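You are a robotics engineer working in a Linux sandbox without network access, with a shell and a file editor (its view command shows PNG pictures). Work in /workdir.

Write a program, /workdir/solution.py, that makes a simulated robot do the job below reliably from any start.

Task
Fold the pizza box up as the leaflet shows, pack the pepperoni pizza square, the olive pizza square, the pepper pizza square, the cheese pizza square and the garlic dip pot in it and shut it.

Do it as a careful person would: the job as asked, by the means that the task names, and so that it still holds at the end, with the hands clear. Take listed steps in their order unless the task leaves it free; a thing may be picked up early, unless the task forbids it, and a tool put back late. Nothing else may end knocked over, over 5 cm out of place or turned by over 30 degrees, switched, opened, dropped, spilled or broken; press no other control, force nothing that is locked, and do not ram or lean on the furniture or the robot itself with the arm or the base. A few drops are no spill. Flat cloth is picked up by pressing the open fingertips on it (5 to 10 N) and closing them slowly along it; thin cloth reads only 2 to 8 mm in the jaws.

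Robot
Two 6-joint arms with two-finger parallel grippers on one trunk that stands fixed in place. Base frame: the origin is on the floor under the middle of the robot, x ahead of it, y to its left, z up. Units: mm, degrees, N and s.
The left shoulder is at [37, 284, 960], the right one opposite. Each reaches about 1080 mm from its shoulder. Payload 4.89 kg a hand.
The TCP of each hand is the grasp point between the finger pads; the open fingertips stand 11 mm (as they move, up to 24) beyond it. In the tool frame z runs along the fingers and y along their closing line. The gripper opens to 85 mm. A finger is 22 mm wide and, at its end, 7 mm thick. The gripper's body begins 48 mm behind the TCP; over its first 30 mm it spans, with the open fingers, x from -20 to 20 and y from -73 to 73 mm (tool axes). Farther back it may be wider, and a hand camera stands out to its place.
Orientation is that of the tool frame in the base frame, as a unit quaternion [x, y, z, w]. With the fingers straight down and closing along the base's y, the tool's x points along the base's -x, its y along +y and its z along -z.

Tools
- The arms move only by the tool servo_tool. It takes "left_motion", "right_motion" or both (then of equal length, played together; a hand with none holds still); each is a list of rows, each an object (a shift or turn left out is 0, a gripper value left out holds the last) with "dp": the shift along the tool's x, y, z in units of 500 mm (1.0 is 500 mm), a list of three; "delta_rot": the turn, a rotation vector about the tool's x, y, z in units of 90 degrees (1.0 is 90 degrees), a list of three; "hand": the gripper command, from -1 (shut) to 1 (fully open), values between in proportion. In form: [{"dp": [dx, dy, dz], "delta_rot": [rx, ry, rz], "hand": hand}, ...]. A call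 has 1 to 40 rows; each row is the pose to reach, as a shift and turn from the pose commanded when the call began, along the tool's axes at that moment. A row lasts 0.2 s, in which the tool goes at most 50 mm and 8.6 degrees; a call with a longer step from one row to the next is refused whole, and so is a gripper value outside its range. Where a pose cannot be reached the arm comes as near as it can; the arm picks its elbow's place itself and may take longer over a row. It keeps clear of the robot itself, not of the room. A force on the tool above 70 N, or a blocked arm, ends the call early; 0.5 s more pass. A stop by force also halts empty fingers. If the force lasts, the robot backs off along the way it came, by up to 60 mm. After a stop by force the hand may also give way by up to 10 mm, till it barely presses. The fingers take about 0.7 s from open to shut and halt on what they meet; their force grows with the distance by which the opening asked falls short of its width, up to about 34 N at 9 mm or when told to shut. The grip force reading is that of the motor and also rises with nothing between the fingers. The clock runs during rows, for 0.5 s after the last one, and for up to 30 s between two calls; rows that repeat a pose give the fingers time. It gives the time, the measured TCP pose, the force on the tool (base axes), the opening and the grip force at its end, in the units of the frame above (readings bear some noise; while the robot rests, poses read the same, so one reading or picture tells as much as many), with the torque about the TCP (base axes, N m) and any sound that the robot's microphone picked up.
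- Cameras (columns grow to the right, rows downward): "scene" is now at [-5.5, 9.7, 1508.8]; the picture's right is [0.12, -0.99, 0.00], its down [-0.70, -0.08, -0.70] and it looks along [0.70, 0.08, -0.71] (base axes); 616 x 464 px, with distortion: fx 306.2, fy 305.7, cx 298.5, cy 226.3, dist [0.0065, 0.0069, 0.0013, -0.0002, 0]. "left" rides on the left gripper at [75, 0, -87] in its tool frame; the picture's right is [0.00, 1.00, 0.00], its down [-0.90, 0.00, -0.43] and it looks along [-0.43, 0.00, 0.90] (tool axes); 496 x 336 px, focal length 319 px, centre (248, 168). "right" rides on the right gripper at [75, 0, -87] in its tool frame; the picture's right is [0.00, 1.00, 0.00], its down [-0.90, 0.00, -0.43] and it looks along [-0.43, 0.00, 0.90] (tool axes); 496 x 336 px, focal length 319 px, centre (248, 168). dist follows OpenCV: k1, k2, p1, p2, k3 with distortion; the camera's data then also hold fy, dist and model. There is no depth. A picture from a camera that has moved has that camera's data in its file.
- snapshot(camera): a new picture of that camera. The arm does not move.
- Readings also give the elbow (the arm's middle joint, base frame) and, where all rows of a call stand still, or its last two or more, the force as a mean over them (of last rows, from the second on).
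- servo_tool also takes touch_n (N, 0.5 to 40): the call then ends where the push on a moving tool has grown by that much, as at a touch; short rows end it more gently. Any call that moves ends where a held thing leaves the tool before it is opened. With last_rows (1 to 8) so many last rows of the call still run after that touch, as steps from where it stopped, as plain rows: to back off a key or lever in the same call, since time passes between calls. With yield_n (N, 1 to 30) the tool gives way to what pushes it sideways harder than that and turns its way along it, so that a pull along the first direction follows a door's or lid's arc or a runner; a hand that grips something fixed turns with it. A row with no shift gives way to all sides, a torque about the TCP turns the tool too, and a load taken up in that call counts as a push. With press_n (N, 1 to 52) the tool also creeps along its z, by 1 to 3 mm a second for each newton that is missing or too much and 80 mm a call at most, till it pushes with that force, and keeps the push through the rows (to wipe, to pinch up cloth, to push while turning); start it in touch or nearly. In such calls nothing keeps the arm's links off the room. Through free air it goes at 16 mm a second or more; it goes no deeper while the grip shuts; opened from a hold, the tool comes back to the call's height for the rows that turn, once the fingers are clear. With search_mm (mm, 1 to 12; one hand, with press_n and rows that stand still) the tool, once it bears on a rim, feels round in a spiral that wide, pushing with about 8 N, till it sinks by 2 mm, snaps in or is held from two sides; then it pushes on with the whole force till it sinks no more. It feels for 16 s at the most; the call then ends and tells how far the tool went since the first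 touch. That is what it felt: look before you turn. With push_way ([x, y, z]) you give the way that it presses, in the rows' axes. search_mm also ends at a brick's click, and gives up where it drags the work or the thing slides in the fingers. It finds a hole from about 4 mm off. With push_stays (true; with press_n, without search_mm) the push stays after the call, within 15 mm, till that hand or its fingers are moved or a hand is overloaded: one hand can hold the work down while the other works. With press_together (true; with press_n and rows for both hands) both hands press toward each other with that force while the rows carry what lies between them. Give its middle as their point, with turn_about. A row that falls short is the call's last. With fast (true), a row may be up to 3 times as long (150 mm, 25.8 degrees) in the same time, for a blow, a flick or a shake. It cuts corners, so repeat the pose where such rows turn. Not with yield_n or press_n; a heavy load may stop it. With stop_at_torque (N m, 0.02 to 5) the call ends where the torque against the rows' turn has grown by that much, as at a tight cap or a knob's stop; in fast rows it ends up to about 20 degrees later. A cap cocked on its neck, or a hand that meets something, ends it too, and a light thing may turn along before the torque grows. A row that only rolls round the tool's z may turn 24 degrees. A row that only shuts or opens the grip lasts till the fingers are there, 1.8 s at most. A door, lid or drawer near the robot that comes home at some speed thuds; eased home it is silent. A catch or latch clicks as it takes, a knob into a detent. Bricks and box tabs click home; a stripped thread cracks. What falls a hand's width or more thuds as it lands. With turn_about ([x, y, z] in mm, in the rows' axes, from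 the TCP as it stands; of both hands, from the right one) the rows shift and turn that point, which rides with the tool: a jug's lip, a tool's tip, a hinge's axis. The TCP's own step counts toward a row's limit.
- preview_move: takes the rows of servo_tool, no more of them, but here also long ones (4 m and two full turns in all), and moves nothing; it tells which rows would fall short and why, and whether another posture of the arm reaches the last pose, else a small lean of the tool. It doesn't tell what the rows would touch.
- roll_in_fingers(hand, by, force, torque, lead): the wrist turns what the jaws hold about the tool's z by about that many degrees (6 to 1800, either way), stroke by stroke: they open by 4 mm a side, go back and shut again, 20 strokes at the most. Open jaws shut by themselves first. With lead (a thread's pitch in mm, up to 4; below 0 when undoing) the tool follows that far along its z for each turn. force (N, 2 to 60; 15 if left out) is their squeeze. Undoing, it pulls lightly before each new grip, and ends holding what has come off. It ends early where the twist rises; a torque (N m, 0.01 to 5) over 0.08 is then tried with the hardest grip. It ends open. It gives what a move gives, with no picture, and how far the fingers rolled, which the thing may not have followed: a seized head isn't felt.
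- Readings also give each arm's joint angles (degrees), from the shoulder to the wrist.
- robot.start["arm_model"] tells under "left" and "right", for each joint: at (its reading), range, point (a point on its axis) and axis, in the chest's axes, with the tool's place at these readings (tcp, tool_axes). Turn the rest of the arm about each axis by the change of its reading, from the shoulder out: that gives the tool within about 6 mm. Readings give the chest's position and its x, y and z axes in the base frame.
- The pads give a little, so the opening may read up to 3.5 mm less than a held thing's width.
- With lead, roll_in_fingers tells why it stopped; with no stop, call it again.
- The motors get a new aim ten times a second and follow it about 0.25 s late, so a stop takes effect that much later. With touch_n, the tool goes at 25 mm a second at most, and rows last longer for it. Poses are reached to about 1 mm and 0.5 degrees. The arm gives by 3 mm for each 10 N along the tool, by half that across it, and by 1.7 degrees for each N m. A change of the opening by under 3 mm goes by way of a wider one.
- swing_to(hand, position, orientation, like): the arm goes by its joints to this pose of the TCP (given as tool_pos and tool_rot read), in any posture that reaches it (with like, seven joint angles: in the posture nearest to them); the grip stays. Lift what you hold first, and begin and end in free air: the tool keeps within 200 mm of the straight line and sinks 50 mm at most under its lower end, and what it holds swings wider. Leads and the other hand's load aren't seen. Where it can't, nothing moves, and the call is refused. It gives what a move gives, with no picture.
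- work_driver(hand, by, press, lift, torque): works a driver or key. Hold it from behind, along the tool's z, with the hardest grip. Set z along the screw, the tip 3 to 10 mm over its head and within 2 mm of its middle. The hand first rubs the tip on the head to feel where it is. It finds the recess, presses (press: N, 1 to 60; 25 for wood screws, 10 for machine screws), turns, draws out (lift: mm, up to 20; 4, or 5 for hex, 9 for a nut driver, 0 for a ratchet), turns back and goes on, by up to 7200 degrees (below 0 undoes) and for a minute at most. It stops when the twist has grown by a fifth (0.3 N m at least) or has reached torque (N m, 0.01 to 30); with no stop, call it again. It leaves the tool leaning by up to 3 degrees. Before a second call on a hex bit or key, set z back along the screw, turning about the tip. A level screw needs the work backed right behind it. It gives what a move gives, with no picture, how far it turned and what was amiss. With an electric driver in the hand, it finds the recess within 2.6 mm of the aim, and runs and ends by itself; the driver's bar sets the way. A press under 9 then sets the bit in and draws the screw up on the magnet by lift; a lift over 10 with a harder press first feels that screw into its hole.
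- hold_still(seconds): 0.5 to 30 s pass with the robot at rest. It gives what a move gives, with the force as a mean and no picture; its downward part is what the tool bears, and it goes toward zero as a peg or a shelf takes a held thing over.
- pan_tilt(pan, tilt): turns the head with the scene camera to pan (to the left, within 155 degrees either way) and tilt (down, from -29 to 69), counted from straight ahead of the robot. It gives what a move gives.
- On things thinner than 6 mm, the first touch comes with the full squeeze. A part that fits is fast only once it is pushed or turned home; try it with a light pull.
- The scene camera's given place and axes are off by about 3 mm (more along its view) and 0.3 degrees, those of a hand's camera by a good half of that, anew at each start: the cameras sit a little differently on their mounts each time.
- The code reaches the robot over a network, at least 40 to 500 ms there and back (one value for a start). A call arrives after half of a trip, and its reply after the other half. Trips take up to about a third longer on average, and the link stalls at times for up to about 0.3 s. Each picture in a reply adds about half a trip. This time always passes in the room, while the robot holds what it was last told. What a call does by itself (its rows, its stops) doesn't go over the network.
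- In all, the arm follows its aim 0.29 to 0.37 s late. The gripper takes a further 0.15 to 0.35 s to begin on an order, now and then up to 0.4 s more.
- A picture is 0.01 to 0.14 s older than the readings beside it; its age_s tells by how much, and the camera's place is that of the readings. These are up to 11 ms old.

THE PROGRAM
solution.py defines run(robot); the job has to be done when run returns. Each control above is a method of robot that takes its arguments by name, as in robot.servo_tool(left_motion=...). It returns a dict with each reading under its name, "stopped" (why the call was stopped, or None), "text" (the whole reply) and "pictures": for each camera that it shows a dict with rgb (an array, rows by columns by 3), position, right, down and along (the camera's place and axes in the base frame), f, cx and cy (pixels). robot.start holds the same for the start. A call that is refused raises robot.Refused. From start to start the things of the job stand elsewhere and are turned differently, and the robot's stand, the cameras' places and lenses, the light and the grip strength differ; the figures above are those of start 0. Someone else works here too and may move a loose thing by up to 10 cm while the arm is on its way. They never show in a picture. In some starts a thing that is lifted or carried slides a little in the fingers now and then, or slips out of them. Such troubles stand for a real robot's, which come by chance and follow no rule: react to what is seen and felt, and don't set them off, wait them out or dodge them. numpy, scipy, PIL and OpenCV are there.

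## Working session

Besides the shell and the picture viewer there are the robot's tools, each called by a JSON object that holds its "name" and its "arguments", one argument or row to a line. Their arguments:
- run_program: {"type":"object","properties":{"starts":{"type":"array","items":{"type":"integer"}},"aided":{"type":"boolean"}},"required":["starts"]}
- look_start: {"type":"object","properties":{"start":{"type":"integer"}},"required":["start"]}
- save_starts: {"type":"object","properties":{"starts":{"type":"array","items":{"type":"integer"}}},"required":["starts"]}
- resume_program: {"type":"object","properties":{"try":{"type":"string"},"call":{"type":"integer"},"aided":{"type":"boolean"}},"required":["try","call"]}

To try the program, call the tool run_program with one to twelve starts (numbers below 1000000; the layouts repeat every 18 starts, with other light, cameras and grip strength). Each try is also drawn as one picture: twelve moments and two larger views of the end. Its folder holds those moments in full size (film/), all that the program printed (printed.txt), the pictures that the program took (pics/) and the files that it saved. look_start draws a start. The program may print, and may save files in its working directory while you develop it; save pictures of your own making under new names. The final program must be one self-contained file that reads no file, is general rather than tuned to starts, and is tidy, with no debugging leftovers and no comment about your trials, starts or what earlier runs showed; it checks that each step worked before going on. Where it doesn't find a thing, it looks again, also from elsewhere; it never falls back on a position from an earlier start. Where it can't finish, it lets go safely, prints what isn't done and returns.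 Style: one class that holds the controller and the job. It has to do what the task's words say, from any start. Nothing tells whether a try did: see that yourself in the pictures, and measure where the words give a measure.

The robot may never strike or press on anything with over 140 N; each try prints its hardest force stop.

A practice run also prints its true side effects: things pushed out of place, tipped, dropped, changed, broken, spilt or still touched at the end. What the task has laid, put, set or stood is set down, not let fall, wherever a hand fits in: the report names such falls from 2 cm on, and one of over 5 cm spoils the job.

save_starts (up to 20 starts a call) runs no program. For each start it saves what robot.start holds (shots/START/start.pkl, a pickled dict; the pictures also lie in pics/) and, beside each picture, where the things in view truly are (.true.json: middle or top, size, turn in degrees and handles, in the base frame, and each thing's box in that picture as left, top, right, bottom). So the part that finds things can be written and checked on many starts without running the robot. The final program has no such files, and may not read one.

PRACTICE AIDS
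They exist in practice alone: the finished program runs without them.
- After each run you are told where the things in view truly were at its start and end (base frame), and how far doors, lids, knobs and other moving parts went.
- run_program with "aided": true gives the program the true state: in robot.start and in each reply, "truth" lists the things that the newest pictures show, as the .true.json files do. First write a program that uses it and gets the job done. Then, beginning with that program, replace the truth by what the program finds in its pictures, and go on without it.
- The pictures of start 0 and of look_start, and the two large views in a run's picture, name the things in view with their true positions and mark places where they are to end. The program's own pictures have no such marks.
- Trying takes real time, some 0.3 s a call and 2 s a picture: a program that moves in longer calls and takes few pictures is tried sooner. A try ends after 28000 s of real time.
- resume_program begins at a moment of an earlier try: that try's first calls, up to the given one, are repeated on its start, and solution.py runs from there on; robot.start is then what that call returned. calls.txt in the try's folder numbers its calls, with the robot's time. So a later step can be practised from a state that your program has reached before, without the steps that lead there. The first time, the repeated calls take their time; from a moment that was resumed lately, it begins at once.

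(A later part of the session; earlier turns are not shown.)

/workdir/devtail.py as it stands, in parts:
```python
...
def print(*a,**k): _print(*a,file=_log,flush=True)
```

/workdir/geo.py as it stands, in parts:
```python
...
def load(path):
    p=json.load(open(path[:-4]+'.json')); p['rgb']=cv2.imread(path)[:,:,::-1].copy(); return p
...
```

```bash
cd /workdir && for k in 46 22 35 38 18; do echo == $k; sed -n '/STEP 1 /,/STEP 2/p' runs/038_start$k/log.txt | cut -c1-200 | grep  "engage.*TOUCH\|press\|scoop:747\|fold_side:77[25]\|AFTER"; done; for k in 46 22 35 38; do echo == $k;  sed -n '/STEP 7 /,/STEP 8/p' runs/038_start$k/log.txt | cut -c1-110 | grep  "roll_front\|press\|->" | sed 's/err\[[^]]*\]//; s/[LR][BF]E=[0-9]* //g' | awk '/->/{printf "%s\n",$0;next}{printf "%s%s",(p?"\n":""),$0}{p=0}' | sed 's/oF.*->/->/' ; done
```

```text
== 46
#17 32s press:276 r tip[-18.  -55.4   7.9] e[ 1.   0.7 -0.4] F[-5.  -2.1 30.6] w0 j-61 oF[ 0.9 -0.8  0.1] 
#22 42s engage:728 l tip[-126.8  -13.1    0.6] e[ 0.9 -1.   6.4] F[ 0.2 -0.3  0.9] w50 j-83 oF[-4.8 -2.4 32.9] TOUCH
#23 45s press:276 l tip[-114.   -12.     0.7] e[ 8.2  1.  -0.5] F[-14.6   3.2   3.9] w52 j-84 oF[ 2.7  0.8 30.6] 
#24 47s scoop:747 l tip[-114.   -11.9    1.8] e[-12.2   0.6 -24. ] F[-0.1  1.2  0.3] w50 j-84 oF[ 3.2  0.2 30.8] stopped in row 6 (left hand): the held thing left the tool; the commanded pose is now t
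#25 49s scoop:747 l tip[-106.   -12.3   25.3] e[-4.4  0.2 -0.8] F[-13.7   0.1   1. ] w52 j-84 oF[ 3.6  0.6 29.9] 
#28 54s engage:728 l tip[-122.4  -11.9    1.1] e[0.6 0.  7. ] F[ 0.2 -0.6  0.3] w50 j-83 oF[ 4.1  0.8 30.2] TOUCH
#29 57s press:276 l tip[-111.9  -11.9    1.3] e[ 5.7 -0.1 -0.2] F[-10.6   0.1   0.9] w52 j-83 oF[ 3.6 -0.4 30.9] 
#30 61s fold_side:772 l tip[-38.  -12.2  25.9] e[-0.7 -0.2  5.7] F[-7.9 -0.6 10.7] w52 j-84 oF[ 5.2 -0.3 30.3] 
#31 65s fold_side:775 l tip[-36.2 -12.3  23.7] e[ 0.7 -0.6  5.4] F[-5.9 -1.5 10.4] w51 j-84 oF[ 4.2  0.4 29.8] 
   AFTER 1 err[-5.8  0.5  0.4  0.8] LBE=-9 LFE=-9 LS=83
== 22
#17 26s press:276 r tip[-17.6 -56.8   7.7] e[ 0.6  1.6 -0.6] F[-5.4 -4.1 31.4] w0 j-56 oF[0.3 0.  1. ] 
#22 34s engage:728 l tip[-127.3  -11.8    2.2] e[0.3 0.4 8. ] F[ 0.  -0.1  3.5] w50 j-87 oF[-4.8 -3.4 31.4] TOUCH
#23 37s press:276 l tip[-114.8  -12.3    2.1] e[ 7.8 -0.5  1. ] F[-14.    2.2   5.7] w54 j-88 oF[ 1.1 -1.1 29. ] 
#24 40s scoop:747 l tip[-104.9  -11.8   27.9] e[-2.5  0.8  1. ] F[-13.6   1.    1.7] w54 j-88 oF[ 5.9 -1.3 29.7] 
#27 44s engage:728 l tip[-124.8  -11.7    2.2] e[-0.   0.5  8. ] F[-0.   0.2  0.6] w50 j-88 oF[ 2.4 -0.4 31.1] TOUCH
#28 46s press:276 l tip[-111.9  -11.1    1.7] e[ 8.1  0.4 -0.1] F[-12.5   1.9   5.2] w53 j-88 oF[ 3.6 -0.2 32.1] 
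#29 50s fold_side:772 l tip[-37.4 -11.4  24.8] e[0.3 0.  5.3] F[-12.4  -0.8   9.9] w54 j-88 oF[ 4.8 -0.3 30.9] 
#30 54s fold_side:775 l tip[-37.3 -11.5  24.1] e[1.5 0.6 4.9] F[-8.   3.1  9.6] w52 j-88 oF[ 4.5 -0.2 30.9] 
   AFTER 1 err[-4.4  0.8  0.5  1. ] LBE=-7 LFE=-7 LS=82
== 35
#17 32s press:276 r tip[-18.5 -55.    8.1] e[ 0.3  0.8 -0.2] F[-4.3 -1.7 31.1] w0 j-49 oF[ 0.2 -0.3 -0.8] 
#22 42s engage:728 l tip[-128.3  -12.8    0.2] e[-0.7 -0.7  6. ] F[0.4 0.1 1.8] w50 j-97 oF[-3.7 -0.5 31.7] TOUCH
#23 45s press:276 l tip[-116.7  -12.7    1.7] e[7.  0.  0.8] F[-13.5   2.5   4.1] w52 j-97 oF[-1.2  1.2 30. ] 
#24 48s scoop:747 l tip[-106.3  -12.4   27.7] e[-2.   0.8  0.6] F[-14.8   3.5   3.8] w52 j-97 oF[ 2.9 -0.5 30.4] 
#27 53s engage:728 l tip[-125.9  -10.7    1.9] e[-0.1  1.2  7.7] F[-1.  -0.6  1.9] w50 j-97 oF[ 2.9 -2.  31.3] TOUCH
#28 56s press:276 l tip[-113.6  -11.     2.1] e[ 7.2 -0.3  1.3] F[-8.8  1.7  2.4] w52 j-97 oF[ 3.5 -2.8 30.7] 
#29 60s fold_side:772 l tip[-39.  -11.4  25.8] e[-0.2 -0.1  5.1] F[-10.   -0.5  11.2] w52 j-96 oF[ 4.2 -1.  30.1] 
#30 64s fold_side:775 l tip[-37.3 -11.2  23.5] e[1.8 0.8 4.5] F[-5.3  0.6  9.4] w51 j-96 oF[ 4.  -0.2 31.2] 
   AFTER 1 err[-3.3  0.1  0.4  0.4] LBE=-10 LFE=-10 LS=83
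== 38
#17 26s press:276 r tip[-19.3 -55.6   7.8] e[ 1.1 -0.1 -0. ] F[-7.3  2.6 31.1] w0 j-91 oF[ 0.6  0.3 -0.1] 
#22 35s engage:728 l tip[-126.9  -12.6    2.2] e[ 0.9 -0.5  8. ] F[-0.4 -0.   1.2] w50 j-55 oF[-5.6  1.9 29.9] TOUCH
#23 37s press:276 l tip[-113.6  -12.5    1.6] e[ 8.5 -0.   0.2] F[-14.6   2.    4.4] w52 j-56 oF[ 0.8  0.3 29.6] 
#24 41s scoop:747 l tip[-103.2  -11.9   27.8] e[-1.9  0.8  1. ] F[-15.7   1.5   3.8] w52 j-57 oF[ 6.5  1.5 29.9] 
#27 44s engage:728 l tip[-123.1  -11.9    1.9] e[-0.2  0.1  7.7] F[0.6 0.1 1.7] w51 j-56 oF[ 4.3 -0.8 30.9] TOUCH
#28 47s press:276 l tip[-110.3  -11.9    2. ] e[8.1 0.  1.1] F[-10.9   1.1   3.2] w52 j-56 oF[ 6.2  0.1 31. ] 
#29 51s fold_side:772 l tip[-36.5 -13.2  25.6] e[-0.7 -1.   5.2] F[-8.8  1.5 10.8] w52 j-60 oF[ 5.7  0.2 30.8] 
#30 55s fold_side:775 l tip[-34.9 -13.   23.4] e[ 0.3 -2.1  4.4] F[-6.7 -2.9 10.5] w52 j-60 oF[ 7.   0.5 29.3] 
   AFTER 1 err[-7.   2.4  0.5  1. ] LBE=-9 LFE=-9 LS=82
== 18
#17 25s press:276 r tip[-18.8 -54.8   7.9] e[ 0.6  0.7 -0.4] F[-6.   1.2 29.9] w0 j-81 oF[-0.4 -1.   0.2] 
#22 32s engage:728 l tip[-127.   -11.6    2.4] e[0.6 0.3 8.3] F[ 0.7 -0.1  1.6] w50 j-65 oF[-4.7  1.4 30.9] TOUCH
#23 35s press:276 l tip[-116.4  -11.4    2.1] e[5.9 0.2 0.5] F[-15.    2.6   5.8] w52 j-66 oF[ 0.9 -0.1 30.2] 
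#24 38s scoop:747 l tip[-106.7  -11.2   28. ] e[-2.6  0.6  1.2] F[-15.    0.6   2.6] w52 j-66 oF[ 5.4  0.  29.4] 
#27 42s engage:728 l tip[-127.   -10.9    2.4] e[-1.4  1.1  8.3] F[1.  0.6 3.3] w50 j-65 oF[ 4.1  0.8 29.9] TOUCH
#28 44s press:276 l tip[-113.9  -10.3    2.2] e[8.4 0.7 1.2] F[-11.    2.    3.5] w52 j-66 oF[ 4.6  0.7 29.6] 
#29 48s fold_side:772 l tip[-40.8 -11.8  25.7] e[-1.5 -1.1  5.3] F[-9.2  0.  11.8] w52 j-69 oF[ 4.7 -0.5 29.5] 
#30 52s fold_side:775 l tip[-38.8 -11.6  23.4] e[-0.8 -0.6  4.6] F[-7.6  0.   9.2] w52 j-69 oF[ 4.6  0.9 29.5] 
   AFTER 1 err[-2.9  0.8  0.4  0.5] LBE=-9 LFE=-9 LS=82
== 46
#107 236s press:276 r tip[   1.5 -172.9    1.9] e[0.3 6.3 0.1] F[ -1.5 -14.5   3. ] w53 j-152 ->  FW=42 IW=48 LS=82 RS=82 WT=12
#113 252s roll_front:835 r tip[ -0.4 -83.2  59.4] e[-0.4  0.1  3.7] F[0.7 0.4 5.3] w39 j-146 ->  FW=91 IW=65 LS=82 RS=82 WT=15
#116 257s roll_front:841 r tip[  0.2 -87.   38.6] e[ 0.1 -1.1  8.5] F[-2.8 -7.7 13.6] w25 j-146 ->  FW=90 IW=115 LS=84 RS=84 WT=13
#119 260s roll_front:841 r tip[  0.3 -87.7  31.5] e[ 0.1  5.2 12.4] F[-1.1 10.2 19. ] w25 j-146 ->  FW=90 IW=120 LS=86 RS=86 WT=27
#122 265s roll_front:844 r tip[ -0.7 -95.9  30.5] e[-0.7  1.2  2.5] F[1.3 0.2 5. ] w10 j-150 ->  FW=90 IW=121 LS=88 RS=88 WT=58
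#125 269s press:276 r tip[ -0.8 -96.1  24.3] e[-1.   1.  -3.9] F[ 0.2 -0.3 13.9] w9 j-151 ->  FW=90 IW=94 LS=89 RS=89 WT=85
== 22
#106 198s press:276 r tip[  -1.1 -172.8    2. ] e[-0.8  4.9 -0.5] F[  0.3 -13.9   2.3] w54 j-98 ->  FW=38 IW=54 LS=81 RS=81 WT=11
#112 212s roll_front:835 r tip[ -0.7 -83.8  59.1] e[-0.7 -0.5  3.4] F[ 1.1 -0.1  5.1] w39 j-97 ->  FW=92 IW=70 LS=81 RS=81 WT=12
#115 215s roll_front:841 r tip[ -0.7 -84.4  39.3] e[-0.8  1.3  8.7] F[-0.2 -0.5  3. ] w32 j-97 ->  FW=90 IW=108 LS=83 RS=83 WT=8
#118 216s roll_front:841 r tip[ -0.7 -84.2  35.4] e[-0.6  1.6  4.7] F[-0.8  0.7 14.1] w32 j-97 ->  FW=90 IW=114 LS=83 RS=83 WT=13
#121 219s roll_front:841 r tip[ -0.5 -86.7  27.9] e[-0.5  6.   8.6] F[-1.1 15.4 15.6] w27 j-97 ->  FW=90 IW=117 LS=85 RS=85 WT=25
#124 222s roll_front:844 r tip[ -1.8 -97.2  27.3] e[-1.9 -0.1 -0.7] F[-0.7  1.6  4.9] w11 j-78 ->  FW=90 IW=121 LS=88 RS=88 WT=56
#127 225s press:276 r tip[ -1.8 -97.4  19.2] e[-1.8 -0.3 -8.6] F[-0.8 -6.  19.4] w10 j-78 ->  FW=91 IW=90 LS=89 RS=89 WT=90
== 35
#106 232s press:276 r tip[   1.  -173.3    2.2] e[0.9 7.1 0.7] F[  0.1 -15.1   2.2] w52 j-154 ->  FW=38 IW=51 LS=83 RS=82 WT=12
#112 249s roll_front:835 r tip[ -0.5 -84.6  58.5] e[-0.4 -1.3  2.7] F[-0.1  0.5  5. ] w39 j-149 ->  FW=91 IW=68 LS=83 RS=82 WT=15
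#115 252s roll_front:841 r tip[ -0.4 -84.9  40.1] e[-0.4  0.8  9.4] F[-1.2  1.6 15. ] w32 j-149 ->  FW=90 IW=111 LS=83 RS=83 WT=16
#118 256s roll_front:841 r tip[ -0.5 -90.   35.9] e[-0.5  2.8 17. ] F[-1.3  4.7 28.5] w21 j-149 ->  FW=90 IW=118 LS=86 RS=85 WT=30
#121 260s roll_front:844 r tip[ -0.9 -95.9  29. ] e[-0.8  1.   1.1] F[4.5 7.7 3.6] w9 j-154 ->  FW=90 IW=120 LS=88 RS=88 WT=59
#124 264s press:276 r tip[ -1.5 -96.1  23.8] e[-1.7  0.9 -4.4] F[ 1.4  1.8 14.9] w9 j-154 ->  FW=89 IW=93 LS=89 RS=89 WT=86
== 38
#106 203s press:276 r tip[   0.9 -173.8    1.8] e[0.7 5.8 0.7] F[ -0.3 -14.5   4.7] w52 j-155 ->  FW=41 IW=50 LS=82 RS=81 WT=11
#112 217s roll_front:835 r tip[  2.1 -81.9  57.2] e[2.2 1.4 1.3] F[-0.5  0.5  4.6] w40 j-149 ->  FW=91 IW=66 LS=81 RS=81 WT=14
#115 221s roll_front:841 r tip[  2.2 -84.   40.9] e[ 2.1  1.9 10. ] F[-4.2  0.3 18.9] w34 j-149 ->  FW=91 IW=108 LS=82 RS=82 WT=14
#118 223s roll_front:841 r tip[  2.3 -89.1  39. ] e[ 2.3  3.8 20.1] F[-8.4  0.3 38.9] w21 j-149 ->  FW=90 IW=114 LS=84 RS=84 WT=24
#121 227s roll_front:844 r tip[  1.4 -95.   34.4] e[1.3 2.  6.3] F[-0.4  1.5 15.5] w10 j-154 ->  FW=91 IW=121 LS=88 RS=88 WT=58
#124 230s press:276 r tip[  1.6 -95.3  26.1] e[ 1.5  1.7 -2.1] F[ 0.7  1.7 15.6] w9 j-154 ->  FW=90 IW=94 LS=89 RS=89 WT=85
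```

```bash
cd /workdir && grep "STEP\|FAILED" runs/038_start22/log.txt | cut -c1-80; sed -n '/STEP 8 /,/STEP 9/p' runs/038_start22/log.txt | cut -c1-170 | grep "FIT\|carry:670\|AFTER" | head -30; sed -n '/STEP 9 /,/STEP 10/p' runs/038_start22/log.txt | cut -c1-170 | grep "FIT\|carry:670\|AFTER\|TOUCH" | head -50
```

```text
STEP 0 find the blank and the tray call 0
STEP 1 fold the near side up call 13
STEP 2 fold the far side up call 32
STEP 3 fold the near back ear in call 65
STEP 4 fold the far back ear in call 74
STEP 5 fold the far front ear in call 80
STEP 6 fold the near front ear in call 94
STEP 7 lock the front wall call 100
STEP 8 fold the back wall up call 268
STEP 9 fold the lid's far wing in call 302
STEP 10 fold the lid's near wing in call 319
STEP 11 fold the lid's flap in call 329
STEP 12 pack the pepperoni pizza square call 337
STEP 13 pack the olive pizza square call 362
STEP 14 pack the pepper pizza square call 387
STEP 15 pack the cheese pizza square call 434
   FAILED the cheese pizza square does not stay in its place call 534
   FIT sl  q=18.6 [675.1 263.5 740.5] -44.2 err[-0.2  0.4  0.5 -0.2] FW=89 LBE=90 LS=89 RBE=89 RS=89 WT=89
   FIT sl  q=15.3 [676.  264.2 740.5] -44.1 err[-0.2  1.6  0.5 -0.1] BW=32 FW=89 IW=90 LBE=90 LS=89 L=16 RBE=89 RS=89 WT=89
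#296 472s carry:670 l tip[-100.8   -0.1   29.1] e[-1.3 -0.1  1.2] F[-0.9 -0.9 -0.4] w3 j-70 
   FIT sl  q=38.4 [661.7 201.2 740.5] 8.4 err[-0.   2.2  0.5 -0.6] BW=30 FW=89 IW=90 LBE=90 LS=89 L=14 RBE=89 RS=89 WT=89
   AFTER 8 err[-0.   2.2  0.5 -0.6] BW=30 FW=89 IW=90 LBE=90 LS=89 L=14 RBE=89 RS=89 WT=89
#305 494s hold:699 r tip[-13.4  20.7   7.4] e[ 1.6  0.7 15.4] F[0.8 1.2 2.1] w0 j-144 oF[0.1 0.1 0. ] TOUCH
   FIT sl  q=15.6 [661.  201.6 740.5] 8.2 err[ 0.4  2.6  0.5 -0.8] BW=29 FW=89 IW=90 LBE=90 LS=89 L=14 RBE=89 RS=89 WT=89
   AFTER 9 err[-0.6  2.8  0.5  0.2] BW=30 FW=89 IW=90 LBE=90 LS=89 L=17 LF=8 RBE=89 RLW=96 RS=89 WT=89
```

```bash
cd /workdir && sed -n '/STEP 7 /,/STEP 8/p' runs/038_start22/log.txt | cut -c1-260 | grep -v "^      ->" | sed -n '16,26p;58,70p'
```

```text
#128 228s press:276 r tip[ -2.7 -97.3  16.5] e[-2.2 -0.8  1.6] F[  2.  -11.4  35. ] w10 j-78 oF[ 1.1 -1.6 30.2] 
#129 229s press:276 r tip[ -3.7 -97.8  15.8] e[-2.5 -2.   6.9] F[-0.8 -7.8  4. ] w9 j-78 oF[-0.1 -2.2 33.5] stopped in row 4 (right hand): the held thing left the tool; the commanded pose is now the measured one
#130 230s press:276 r tip[ -2.7 -97.4  15.8] e[-1.9 -1.6  6.4] F[-0.7 -7.4  4.1] w10 j-77 oF[-0.1 -1.1 31.5] stopped in row 3 (right hand): the held thing left the tool; the commanded pose is now the measured one heard: click, click
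#131 231s press:276 r tip[ -2.7 -97.2  15.6] e[-1.9 -1.4  6.3] F[ 0.6 -8.1  3.7] w10 j-77 oF[-0.3 -1.3 31.9] stopped in row 1 (right hand): the held thing left the tool; the commanded pose is now the measured one
#132 232s press:276 r tip[ -2.7 -97.1  15.5] e[-1.9 -1.3  6.2] F[ 0.4 -7.8  4.2] w10 j-77 oF[ 0.2 -2.6 34.3] stopped in row 1 (right hand): the held thing left the tool; the commanded pose is now the measured one
#133 234s press:276 r tip[ -2.7 -97.1  15.5] e[-1.9 -1.3  6.2] F[ 1.5 -6.8  2.7] w10 j-77 oF[ 1.  -1.4 30.9] stopped in row 1 (right hand): the held thing left the tool; the commanded pose is now the measured one
#134 235s press:276 r tip[ -2.6 -96.9  15.5] e[-1.8 -1.1  6.2] F[ 1.1 -8.1  3.7] w10 j-77 oF[-0.  -0.4 31.5] stopped in row 1 (right hand): the held thing left the tool; the commanded pose is now the measured one
#135 236s press:276 r tip[ -2.6 -96.8  15.5] e[-1.7 -1.   6.2] F[ 0.7 -8.2  4.3] w9 j-78 oF[-0.3  0.4 31.3] stopped in row 1 (right hand): the held thing left the tool; the commanded pose is now the measured one
#136 238s press:276 r tip[ -2.6 -96.6  15.4] e[-1.7 -0.9  6.1] F[ 0.9 -8.   3.6] w9 j-77 oF[-1.8  0.  35.1] stopped in row 1 (right hand): the held thing left the tool; the commanded pose is now the measured one
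#137 239s press:276 r tip[ -2.5 -96.6  15.3] e[-1.7 -0.8  6. ] F[ 0.9 -7.6  4.3] w9 j-77 oF[-1.5  1.2 31.8] stopped in row 1 (right hand): the held thing left the tool; the commanded pose is now the measured one
#138 240s press:276 r tip[ -2.5 -96.8  15.3] e[-1.6 -1.   6. ] F[-0.9 -5.6  4.2] w9 j-77 oF[-1.9  0.5 31.2] stopped in row 1 (right hand): the held thing left the tool; the commanded pose is now the measured one
#170 279s press:276 r tip[ -0.1 -95.4  15.1] e[0.7 0.4 5.8] F[ 0.8 -7.9  3.7] w10 j-77 oF[-0.1  2.3 33.1] stopped in row 1 (right hand): the held thing left the tool; the commanded pose is now the measured one
#171 280s press:276 r tip[ -0.2 -95.6  15.1] e[0.7 0.2 5.8] F[ 0.2 -5.   3.6] w10 j-77 oF[ 0.1  2.6 32.7] stopped in row 1 (right hand): the held thing left the tool; the commanded pose is now the measured one
#172 281s press:276 r tip[  0.1 -95.5  15.3] e[0.9 0.3 5.9] F[-1.  -4.6  2.2] w10 j-77 oF[-0.7  2.4 32.4] stopped in row 1 (right hand): the held thing left the tool; the commanded pose is now the measured one
#173 282s press:276 r tip[  0.1 -95.3  15.3] e[0.9 0.6 5.9] F[ 0.6 -7.4  3.4] w10 j-77 oF[-0.8  3.6 30.9] stopped in row 1 (right hand): the held thing left the tool; the commanded pose is now the measured one
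#174 284s press:276 r tip[  0.2 -95.4  15.3] e[1.  0.4 5.9] F[-1.2 -4.8  3.2] w10 j-77 oF[-0.6  2.9 33.1] stopped in row 1 (right hand): the held thing left the tool; the commanded pose is now the measured one
#175 285s press:276 r tip[  0.3 -95.5  15.3] e[1.  0.3 5.9] F[-0.7 -4.8  3. ] w10 j-77 oF[-1.1  2.5 34.2] stopped in row 1 (right hand): the held thing left the tool; the commanded pose is now the measured one
#176 286s press:276 r tip[  0.3 -95.5  15.3] e[1.1 0.4 5.9] F[-1.  -4.6  3.8] w10 j-77 oF[-1.1  3.1 33.3] stopped in row 1 (right hand): the held thing left the tool; the commanded pose is now the measured one
#177 287s press:276 r tip[  0.3 -95.5  15.1] e[1.1 0.4 5.8] F[ 0.  -5.4  3.5] w10 j-77 oF[ 0.1  2.5 32.4] stopped in row 1 (right hand): the held thing left the tool; the commanded pose is now the measured one
#178 289s press:276 r tip[  0.3 -95.5  15.1] e[1.1 0.4 5.8] F[-0.7 -4.5  3. ] w10 j-78 oF[-1.   2.8 32.6] stopped in row 1 (right hand): the held thing left the tool; the commanded pose is now the measured one
#179 290s press:276 r tip[  0.4 -95.4  15. ] e[1.2 0.4 5.7] F[-1.5 -4.4  3.9] w10 j-78 oF[-0.6  3.2 33.1] stopped in row 1 (right hand): the held thing left the tool; the commanded pose is now the measured one
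#180 291s press:276 r tip[  0.5 -95.4  15. ] e[1.3 0.4 5.7] F[-1.  -4.   4.1] w10 j-78 oF[-1.   3.3 32.9] stopped in row 1 (right hand): the held thing left the tool; the commanded pose is now the measured one
#181 292s press:276 r tip[  0.5 -95.4  15.1] e[1.3 0.4 5.7] F[-0.5 -4.6  3.7] w10 j-77 oF[-0.6  2.9 32.6] stopped in row 1 (right hand): the held thing left the tool; the commanded pose is now the measured one
#182 294s press:276 r tip[  0.5 -95.3  15. ] e[1.3 0.4 5.7] F[-0.9 -3.5  4.1] w10 j-78 oF[-0.7  2.6 33.1] stopped in row 1 (right hand): the held thing left the tool; the commanded pose is now the measured one
```

```bash
cd /workdir && cat > tr.py <<'E'
import sys,glob,pickle
for d in sys.argv[2:]:
    print(d,end=': '); last={}
    for f in sorted(glob.glob(d+'/p*.pkl')):
        t=pickle.load(open(f,'rb'))['truth']
        for n,x in t.items():
            if sys.argv[1] in n and 'now' in x:
                k=''.join(w[0] for w in n[10:].split()).upper()
                if abs(last.get(k,-999)-x['now'])>1: print(f.split('/')[-1][1:4],k,x['now'],end='; '); last[k]=x['now']
    print()
E
python tr.py "front ear" runs/038_start{18,22,35,38,46}; python - <<'E'
import pickle,cv2,numpy as np
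ims=[]
for f in ['p114_right','p120_right','p126_right','p132_right','p158_left','p167_left']:
    import glob
    g=glob.glob('runs/038_start18/'+f+'.pkl')
    if g: ims.append(pickle.load(open(g[0],'rb'))['pic']['rgb'][...,::-1])
    else: print('no',f)
while len(ims)<6: ims.append(ims[0]*0)
cv2.imwrite('v/a.png',np.vstack([np.hstack(ims[:3]),np.hstack(ims[3:])]))
E
```

```text
runs/038_start18: 001 LFE -0.0; 010 RFE -0.0; 032 LFE -9.3; 065 RFE -9.4; 094 RFE 90.5; 100 LFE 89.1; 113 LFE 97.3; 113 RFE 96.9; 
runs/038_start22: 001 LFE 0.0; 010 RFE -0.0; 032 LFE -7.4; 065 RFE -9.6; 094 RFE 89.9; 100 LFE 90.6; 113 LFE 98.2; 113 RFE 98.3; 404 RFE 89.6; 451 LFE 89.6; 
runs/038_start35: 001 LFE -0.0; 010 RFE -0.0; 032 LFE -10.4; 065 RFE -10.0; 094 RFE 88.9; 100 LFE 89.8; 113 LFE 93.3; 113 RFE 92.7; 
runs/038_start38: 001 LFE -0.0; 010 RFE -0.0; 032 LFE -9.2; 065 RFE -8.8; 094 RFE 88.6; 100 LFE 89.9; 113 RFE 94.6; 113 LFE 94.9; 266 RFE 89.6; 297 LFE 89.6; 
runs/038_start46: 001 LFE -0.0; 010 RFE -0.0; 033 LFE -8.9; 066 RFE -9.3; 095 RFE 90.3; 101 LFE 89.3; 114 LFE 94.8; 114 RFE 94.7; 267 RFE 89.6; 292 LFE 89.6; 
```

View /workdir/v/a.png

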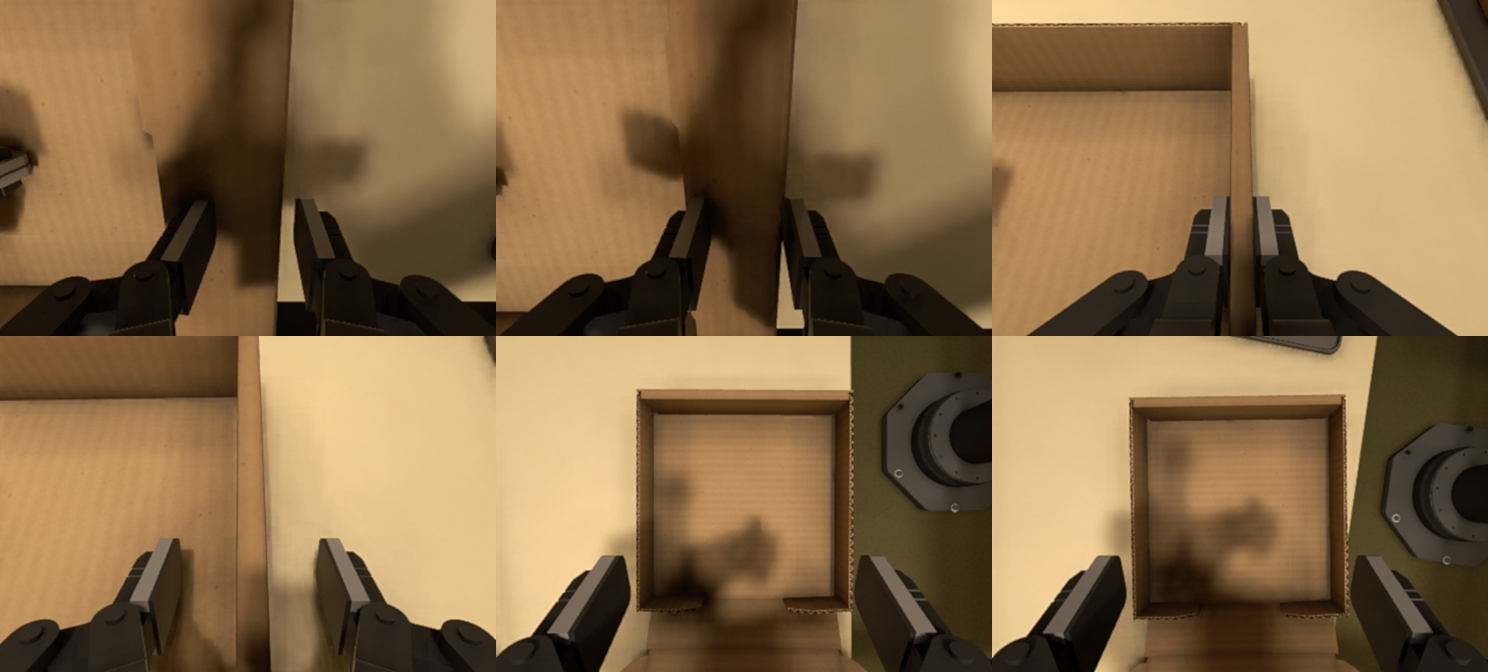

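```bash
cd /workdir && wc -l final.py devtail.py && sed -n 1,420p final.py
```

```text
 1176 final.py
   73 devtail.py
 1249 total
"""Fold a pizza box up from its flat blank, pack it and shut it.

Box frame: the origin lies on the table under the middle of the box's floor, u runs across the
blank away from the robot, v along it (front wall at v < 0, lid at v > 0) and z up.
A pose is (TCP position, tool axes, opening of the jaws or None). Units: mm, degrees, N.
"""
import re
from collections import namedtuple
from functools import partial

import cv2
import numpy as np
from scipy.ndimage import gaussian_filter1d
from scipy.spatial.transform import Rotation

U, V, UP = np.eye(3)
HANDS = ("left", "right")
CAMERAS = ("scene", *HANDS)
ARM_BASE = {"left": np.array([60, 420, 960.0]), "right": np.array([60, -420, 960.0])}
REACH = 800                                   # longest span asked of upper arm and forearm
CAMERA_PLACE = np.array([75, 0, -87.0])       # hand camera, in the tool frame
CAMERA_AXIS = np.array([-0.43, 0, 0.903])
USUAL_TABLE_HEIGHT = 740.0                    # where the measurement of the height begins
CARD_TONE = np.array([1, -1.35, 0.35], np.float32)    # mix of log colours that ignores shadows

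POT = "garlic dip pot"
SLOTS = {"pepperoni pizza square": (51, 49), "olive pizza square": (-51, 49),
         "pepper pizza square": (51, -47), "cheese pizza square": (-51, -47), POT: (0, 1)}

Food = namedtuple("Food", "name top heading")         # middle of its top, heading of its short side


def sin(degrees):
    return np.sin(np.radians(degrees))


def cos(degrees):
    return np.cos(np.radians(degrees))


def unit(vector):
    return np.asarray(vector, float) / np.linalg.norm(vector, axis=-1, keepdims=True)


def rot(axis, degrees):
    return Rotation.from_rotvec(unit(axis) * degrees, degrees=True).as_matrix()


def turn_between(first, second):
    """Rotation vector, in degrees and in the first frame, that leads to the second frame."""
    return Rotation.from_matrix(first.T @ second).as_rotvec(degrees=True)


def heading(axes):
    return np.degrees(np.arctan2(axes[1, 0], axes[0, 0]))


def frame(z, y):
    """Tool axes with the fingers along z, closing along y."""
    return np.stack([np.cross(y, z), y, z], axis=1).astype(float)


def lean(along=0, roll=0, across=0):
    """Tool axes in the box frame: fingers down and rolled, then tipped toward +v and toward -u."""
    return rot(U, along) @ rot(V, across) @ frame(-UP, V) @ rot(UP, roll)


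def tip_length(opening):
    """How far the fingertips stand beyond the TCP."""
    return 24 - 58 * (0.996 - np.sqrt(1 - ((opening / 2 - 5.2) / 58) ** 2))


def panel_way(angle):
    """Direction (inward, up) of a panel that is folded up by this angle."""
    return np.array([-cos(angle), sin(angle)])


def rectangle(half_u, half_v):
    return np.array([(half_u, half_v), (-half_u, half_v), (-half_u, -half_v), (half_u, -half_v)], float)


class PizzaBoxJob:
    """Controller, eyes and job steps. A check that fails raises RuntimeError."""

    def __init__(self, robot):
        self.robot = robot
        self.now = robot.start
        self.aim = {hand: self.pose(hand) for hand in HANDS}
        self.heard = ""
        self.holder = None                    # the hand that presses the box onto the table
        self.origin = np.array([0, 0, USUAL_TABLE_HEIGHT])
        self.axes = np.eye(3)
        self.box_seen = False
        self.panels = self.blank()
        self.bent = dict.fromkeys(self.panels, 0.0)
        self.table_edge = None                # a point on the table's front edge
        self.table_axes = None
        self.tray = None                      # middle and axes
        self.mounts = {camera: np.zeros(6) for camera in CAMERAS}     # measured shift and turn of each camera
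        self.carrying = False                 # the right hand holds food

    @staticmethod
    def blank():
        """The panels as they lie flat. Name: (parent, point on the crease, its axis, outline)."""
        def both_sides(*half):
            return list(half) + [(-u, v) for u, v in reversed(half)]

        panels = {
            "floor": (None, (0, 0), U, rectangle(96.5, 101.5)),
            "front": ("floor", (0, -101.5), -U, both_sides((96, -101.5), (96, -149.5))),
            "top": ("front", (0, -149.5), -U, both_sides((94, -149.5), (94, -156.3))),
            "inner": ("top", (0, -156.3), -U, both_sides(
                (93.4, -156.3), (90.4, -202.2), (69, -202.2), (69, -205), (36, -205), (36, -202.2))),
            "back": ("floor", (0, 101.5), U, both_sides((96, 101.5), (96, 149.5))),
            "lid": ("back", (0, 149.5), U, both_sides((93, 149.5), (93, 343.8))),
            "flap": ("lid", (0, 342.4), U, both_sides((86.8, 342.4), (75.8, 382.3))),
        }
        side = np.array([(96.5, -100), (144, -100), (144, 96), (96.5, 96)])
        ear = np.array([(99, 98), (142.2, 98), (142.2, 137), (132, 155.7), (99, 155.7)])
        wing = np.array([(93, 153), (117, 172.3), (131.7, 198.5), (131.7, 320.7), (93, 335.7)])
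        for su in (-1, 1):
            panels["side", su] = ("floor", (su * 96.5, 0), -su * V, side * (su, 1))
            panels["wing", su] = ("lid", (su * 92, 0), -su * V, wing * (su, 1))
            for sv in (-1, 1):
                panels["ear", su, sv] = (("side", su), (0, sv * 98 - 2), sv * U, ear * (su, sv) - (0, 2))
        return panels

    @staticmethod
    def check(condition, trouble):
        if not condition:
            raise RuntimeError(trouble)

    # ------------------------------------------------------------------ readings and frames

    def pose(self, hand):
        return np.array(self.now[hand + "_tool_pos"]), Rotation.from_quat(self.now[hand + "_tool_rot"]).as_matrix()

    def force(self, hand):
        """Force on the tool, in the box frame."""
        return self.axes.T @ self.now[hand + "_contact_force"]

    def opening(self, hand):
        return self.now[hand + "_width"]

    def tip(self, hand):
        """The point between the fingertips, in the box frame."""
        place, tool = self.pose(hand)
        return self.in_box(place + tip_length(self.opening(hand)) * tool[:, 2])

    def in_box(self, points):
        return (points - self.origin) @ self.axes

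    def in_base(self, points):
        return self.origin + np.asarray(points, float) @ self.axes.T

    def at(self, tip, tool, opening=0):
        """The pose for a fingertip point and tool axes that are given in the box frame."""
        tool = self.axes @ tool
        return self.in_base(tip) - tip_length(opening) * tool[:, 2], tool, opening

    def shifted(self, hand, shift=(0, 0, 0), opening=None):
        """The commanded pose, moved by a shift that is given in the box frame."""
        return self.aim[hand][0] + self.axes @ shift, self.aim[hand][1], opening

    @staticmethod
    def wrist(hand, place, tool):
        """For a pose: the span of the arm, and the tool's axes were the last joint at zero."""
        joint = place - 242.1 * tool[:, 2] - ARM_BASE[hand]
        offset = np.sign(ARM_BASE[hand][1]) * np.arcsin(133.3 / np.hypot(*joint[:2]))
        swing = np.arctan2(joint[1], joint[0]) + offset
        normal = np.array([-np.sin(swing), np.cos(swing), 0])
        link = unit(np.cross(tool[:, 2], normal))
        span = np.linalg.norm(np.cross(joint - 100 * link, normal))
        return span, frame(tool[:, 2], np.cross(link, tool[:, 2]))

    def span(self, hand, pose):
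        return self.wrist(hand, *pose[:2])[0]

    def reaching(self, hand, points, tool, offset):
        """The tool's axes, leaned as far as it takes to bring a point of the tool to all the points."""
        axis = np.cross(points[0] - ARM_BASE[hand], UP)
        for angle in range(0, 50, 3):
            leaned = rot(axis, angle) @ tool
            if all(self.span(hand, (point - leaned @ offset, leaned)) < REACH for point in points):
                break
        return leaned

    # ------------------------------------------------------------------ motion

    def rows(self, hand, poses, step=45, turn=8, start=None):
        """Rows that lead in straight lines through the poses."""
        place, tool = (start or self.aim[hand])[:2]
        rows = []
        for goal, goal_tool, opening in poses:
            twist = turn_between(tool, goal_tool)
            count = int(np.ceil(max(1, np.linalg.norm(goal - place) / step, np.linalg.norm(twist) / turn)))
            for part in np.arange(1, count + 1) / count:
                partway = Rotation.from_rotvec(twist * part, degrees=True).as_matrix()
                rows.append((place + (goal - place) * part, tool @ partway, opening))
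            place, tool = goal, goal_tool
        return rows

    def route(self, hand, poses):
        """Rows through free air that roll the tool the way round which the last joint allows."""
        place, tool = self.aim[hand]
        rows = []
        for goal, goal_tool, opening in poses:
            zero, goal_zero = self.wrist(hand, place, tool)[1], self.wrist(hand, goal, goal_tool)[1]
            roll, goal_roll = heading(zero.T @ tool), heading(goal_zero.T @ goal_tool)
            twist = turn_between(zero, goal_zero)
            turning = np.linalg.norm(twist + (goal_roll - roll) * UP)
            count = int(np.ceil(max(1, np.linalg.norm(goal - place) / 45, turning / 8)))
            for part in np.arange(1, count + 1) / count:
                partway = zero @ Rotation.from_rotvec(twist * part, degrees=True).as_matrix()
                rows.append((place + (goal - place) * part, partway @ rot(UP, roll + (goal_roll - roll) * part), opening))
            place, tool = goal, goal_tool
        return rows

    def play(self, motions, **options):
        """Play a list of poses for each hand named. Tells whether the move ended at a touch."""
        while any(motions.values()):
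            motions = {hand: self.rows(hand, poses, 48, 8.4) for hand, poses in motions.items()}
            length = max(len(rows) for rows in motions.values())
            motions = {hand: rows + rows[-1:] * (length - len(rows)) for hand, rows in motions.items()}
            self.send({hand: rows[:40] for hand, rows in motions.items()}, options)
            stopped, done = self.now["stopped"], 40
            if stopped and "as was asked" in stopped:
                return True
            if stopped:
                self.check("held thing left" in stopped, stopped)
                done = min(int(re.search(r"row (\d+)", stopped).group(1)), length - 1)
            self.check("out of reach" not in self.now["text"], "a pose is out of reach")
            motions = {hand: rows[done:] for hand, rows in motions.items()}
        return False

    def send(self, motions, options):
        """Make one call of servo_tool and keep track of the commanded poses."""
        arguments = dict(options)
        for hand, rows in motions.items():
            place, tool = self.aim[hand]
            arguments[hand + "_motion"] = [
                {"dp": list(tool.T @ (goal - place) / 500), "delta_rot": list(turn_between(tool, goal_tool) / 90),
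                 **({} if opening is None else {"hand": float(np.clip(opening / 42.5 - 1, -1, 1))})}
                for goal, goal_tool, opening in rows]
        self.now = self.robot.servo_tool(**arguments)
        self.heard += " ".join(re.findall(r"heard:.*", self.now["text"]))
        stopped = self.now["stopped"] or ""
        for hand, rows in motions.items():
            goal, goal_tool, _ = rows[-1]
            place, tool = self.pose(hand)
            force = np.array(self.now[hand + "_contact_force"])
            if "the measured one" in stopped or "out of reach" in self.now["text"]:
                self.aim[hand] = place, tool
            elif stopped or "press_n" in options:
                give = tool @ (tool.T @ force * (0.15, 0.15, 0.3))
                self.aim[hand] = place - give, goal_tool if np.linalg.norm(turn_between(tool, goal_tool)) < 1.7 else tool
            elif np.linalg.norm(force) < 2 and not options:
                error = place - goal
                self.aim[hand] = goal + error * (1 if np.linalg.norm(error) > 3 else 0.5), goal_tool
            else:
                self.aim[hand] = goal, goal_tool

    def move(self, hand, poses, step=45, turn=8, **options):
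        return self.play({hand: self.rows(hand, poses, step, turn)}, **options)

    def travel(self, hand, *poses):
        self.play({hand: self.route(hand, poses)})

    def feel(self, hand, pose, newtons):
        """Move slowly toward a pose. Tells whether something was touched on the way."""
        return self.move(hand, [pose], step=4, touch_n=newtons)

    def press(self, hand, newtons, way=-UP, shift=(0, 0, 0), rows=7):
        """Push along a way of the box frame, and keep the push up after the call."""
        pose = self.shifted(hand, shift)
        self.play({hand: [pose] * rows}, press_n=newtons, push_stays=True, push_way=list(pose[1].T @ self.axes @ way))

    def rise(self, hand, height, opening=None):
        """Go straight up until the fingertips are that high over the table."""
        rest = max(20, height - self.tip(hand)[2])
        self.move(hand, [self.shifted(hand, 20 * UP, opening), self.shifted(hand, rest * UP, opening)], step=30)
        self.aim[hand] = self.pose(hand)

    # ------------------------------------------------------------------ pictures

    def picture(self, camera):
        picture = dict(self.robot.snapshot(camera=camera)["pictures"][camera])
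        picture["log"] = np.log(cv2.GaussianBlur(picture["rgb"].astype(np.float32), (0, 0), 0.7) + 4)
        picture["axes"] = np.stack([picture["right"], picture["down"], picture["along"]], axis=1)
        picture["camera"] = camera
        self.remount(picture, self.mounts[camera])
        return picture

    @staticmethod
    def remount(picture, change):
        """Shift and turn a picture's camera along its own axes."""
        picture["position"] = picture["position"] + picture["axes"] @ change[:3]
        picture["axes"] = picture["axes"] @ Rotation.from_rotvec(change[3:]).as_matrix()

    @staticmethod
    def pixels(picture, points):
        seen = (points - picture["position"]) @ picture["axes"]
        x, y = np.moveaxis(seen[..., :2] / np.maximum(seen[..., 2:], 10), -1, 0)
        k1, k2, p1, p2, _ = picture.get("dist", np.zeros(5))
        r2 = x * x + y * y
        gain = 1 + k1 * r2 + k2 * r2 * r2
        x, y = x * gain + 2 * p1 * x * y + p2 * (r2 + 2 * x * x), y * gain + p1 * (r2 + 2 * y * y) + 2 * p2 * x * y
        focal = picture["f"], picture.get("fy", picture["f"])
        return np.stack([x, y], axis=-1) * focal + (picture["cx"] - 0.5, picture["cy"] - 0.5)

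    def colours(self, picture, points):
        """Log colours at a two-dimensional array of points; zero outside the picture."""
        return cv2.remap(picture["log"], self.pixels(picture, points).astype(np.float32), None, cv2.INTER_LINEAR)

    @staticmethod
    def grid(middle, half_u, half_v, pitch, axes=np.eye(3)):
        """Points of a level grid; rows run along u, columns along v."""
        u, v = (np.arange(-round(half / pitch), round(half / pitch) + 1) * pitch for half in (half_u, half_v))
        return middle + u[:, None, None] * axes[:, 0] + v[None, :, None] * axes[:, 1]

    @staticmethod
    def filled(polygons, half, pitch):
        """Cover of the cells of a square grid by polygons that are given from its middle."""
        cells = round(half / pitch)
        mask = np.zeros((3 * (2 * cells + 1),) * 2, np.uint8)
        for polygon in polygons:
            corners = (polygon[:, 1::-1] / pitch + cells) * 3 + 1
            cv2.fillPoly(mask, [np.round(corners * 16).astype(np.int32)], 255, shift=4)
        return cv2.resize(mask, None, fx=1 / 3, fy=1 / 3, interpolation=cv2.INTER_AREA).astype(np.float32) / 255

    @staticmethod
    def match(evidence, stencil, headings):
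        """For each cell the best score and heading. A stencil gives the areas that should be high and low."""
        scores = []
        for angle in headings:
            high, low = stencil(angle)
            kernel = high / high.sum() - low / low.sum()
            scores.append(cv2.filter2D(evidence.astype(np.float32), -1, kernel, borderType=cv2.BORDER_CONSTANT))
        return np.max(scores, axis=0), np.asarray(headings)[np.argmax(scores, axis=0)]

    def table_map(self, scene):
        """The table's plane from above: points, and card tone and brightness compared with the bare table."""
        points = self.grid(np.array([750, 150, self.origin[2]]), 500, 750, 5)
        colours = self.colours(scene, points)
        tone, light = colours @ CARD_TONE, colours[..., 1]
        bright = light > np.percentile(light, 85)
        return points, tone - np.percentile(tone[bright], 40), light - np.median(light[bright])

    # ------------------------------------------------------------------ finding the box

    def shape(self):
        """The panels as they are folded now. Name: (corners in the box frame, normal, lies flat)."""
        placed, shape = {None: (np.eye(3), 1.5 * UP, True)}, {}
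        for name, (parent, crease, axis, outline) in self.panels.items():
            turn, shift, flat = placed[parent]
            fold, crease = rot(axis, self.bent[name]), np.array([*crease, 0])
            turn, shift, flat = turn @ fold, shift + turn @ (crease - fold @ crease), flat and not self.bent[name]
            placed[name] = turn, shift, flat
            shape[name] = np.array(outline) @ turn[:, :2].T + shift, turn[:, 2], flat
        return shape

    def search_box(self, scene):
        """Match the box's silhouette over the whole table. Takes the best place, unless the known one does as well."""
        points, tone, light = self.table_map(scene)
        evidence = np.clip(tone / 0.045 - 1, -1, 1) * ((light > -1.7) & (abs(tone - 0.05) < 0.17))
        outlines = [corners for corners, _, _ in self.shape().values()]

        def stencil(angle):
            eye = scene["position"] - self.origin
            turned = [corners @ rot(UP, angle).T for corners in outlines]
            inside = self.filled([eye + (c - eye) * eye[2] / (eye[2] - c[:, 2:]) for c in turned], 650 if self.bent["back"] else 430, 5)
            return inside, cv2.dilate(inside, np.ones((11, 11))) - inside

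        yaw = heading(self.axes)
        for _ in range(2):
            score, angle = self.match(evidence, stencil, yaw + np.arange(-36, 37, 3) * (1 if self.box_seen else 2))
            best = np.unravel_index(score.argmax(), score.shape)
            near = (np.linalg.norm(points - self.origin, axis=-1) < 9) & (abs(angle - yaw) < 4)
            if self.box_seen and score[near].max(initial=0) > 0.88 * score[best]:
                break
            if score[best] > 0.6:
                self.origin, self.axes, yaw, self.box_seen = points[best], rot(UP, angle[best]), angle[best], True
        return score[best] > 0.6

    def find_edges(self, picture, leeway):
        """Points on the box's silhouette, their outward normals, how far out the edge is seen, and weights."""
        shape = self.shape()
        firm = ("front", "top", ("side", -1), ("side", 1)) if self.bent["inner"] > 80 else ()
        cover = np.zeros(picture["log"].shape[:2], np.uint8)
        points, normals, thickness = [], [], []
        for name, (corners, normal, flat) in shape.items():
            corners = self.in_base(corners)
            cv2.fillPoly(cover, [np.clip(self.pixels(picture, corners), -9999, 9999).round().astype(np.int32)], 1)
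            for start, end in zip(corners, np.roll(corners, 1, axis=0)) if flat or name in firm else ():
                along = np.arange(4, np.linalg.norm(end - start) - 3.9, 4)
                out = unit(np.cross(end - start, start - picture["position"]))
                out *= np.sign(out @ (start - corners.mean(axis=0)))
                points += [start + unit(end - start) * distance for distance in along]
                normals += [out] * len(along)
                thickness += [1.5 * abs(out @ self.axes @ normal)] * len(along)
        points, normals, thickness = np.array(points), np.array(normals), np.array(thickness)
        pitch = np.maximum((points - picture["position"]) @ picture["along"], 100) / picture["f"]
        beyond = self.pixels(picture, points + normals * (4 + 1.5 * pitch[:, None])).astype(np.float32)
        free = cv2.remap(cover, beyond[None], None, cv2.INTER_NEAREST, borderValue=1)[0] == 0
        if free.sum() < 10:
            return points[:0], normals[:0], pitch[:0], pitch[:0]
        points, normals, thickness, pitch = points[free], normals[free], thickness[free], pitch[free]

        pixel = np.median(pitch)
        reach = int(2 * leeway / pixel) + 1
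        across = np.arange(-reach - 8, reach + 9) * pixel / 2
        colours = self.colours(picture, points[:, None] + normals[:, None] * across[:, None])
        cardness = colours @ CARD_TONE - 0.04 * colours[..., 1]
        drop = -gaussian_filter1d(cardness, 3, axis=1, order=1)[:, 8:-8] * 7.5
        peak, each = drop.argmax(axis=1), np.arange(len(points))
        dimmest = np.minimum(colours[each, peak + 2, 1], colours[each, peak + 14, 1])
        good = ((drop[each, peak] > 0.035) & (drop[each, peak] < 0.22) & (peak > 0) & (peak < 2 * reach)
                & (dimmest > np.percentile(picture["log"][..., 1], 95) - 1.5))
        offsets = across[peak + 8] - thickness
        return points[good], normals[good], offsets[good], 1 / (0.5 + 0.5 * pitch[good])
```

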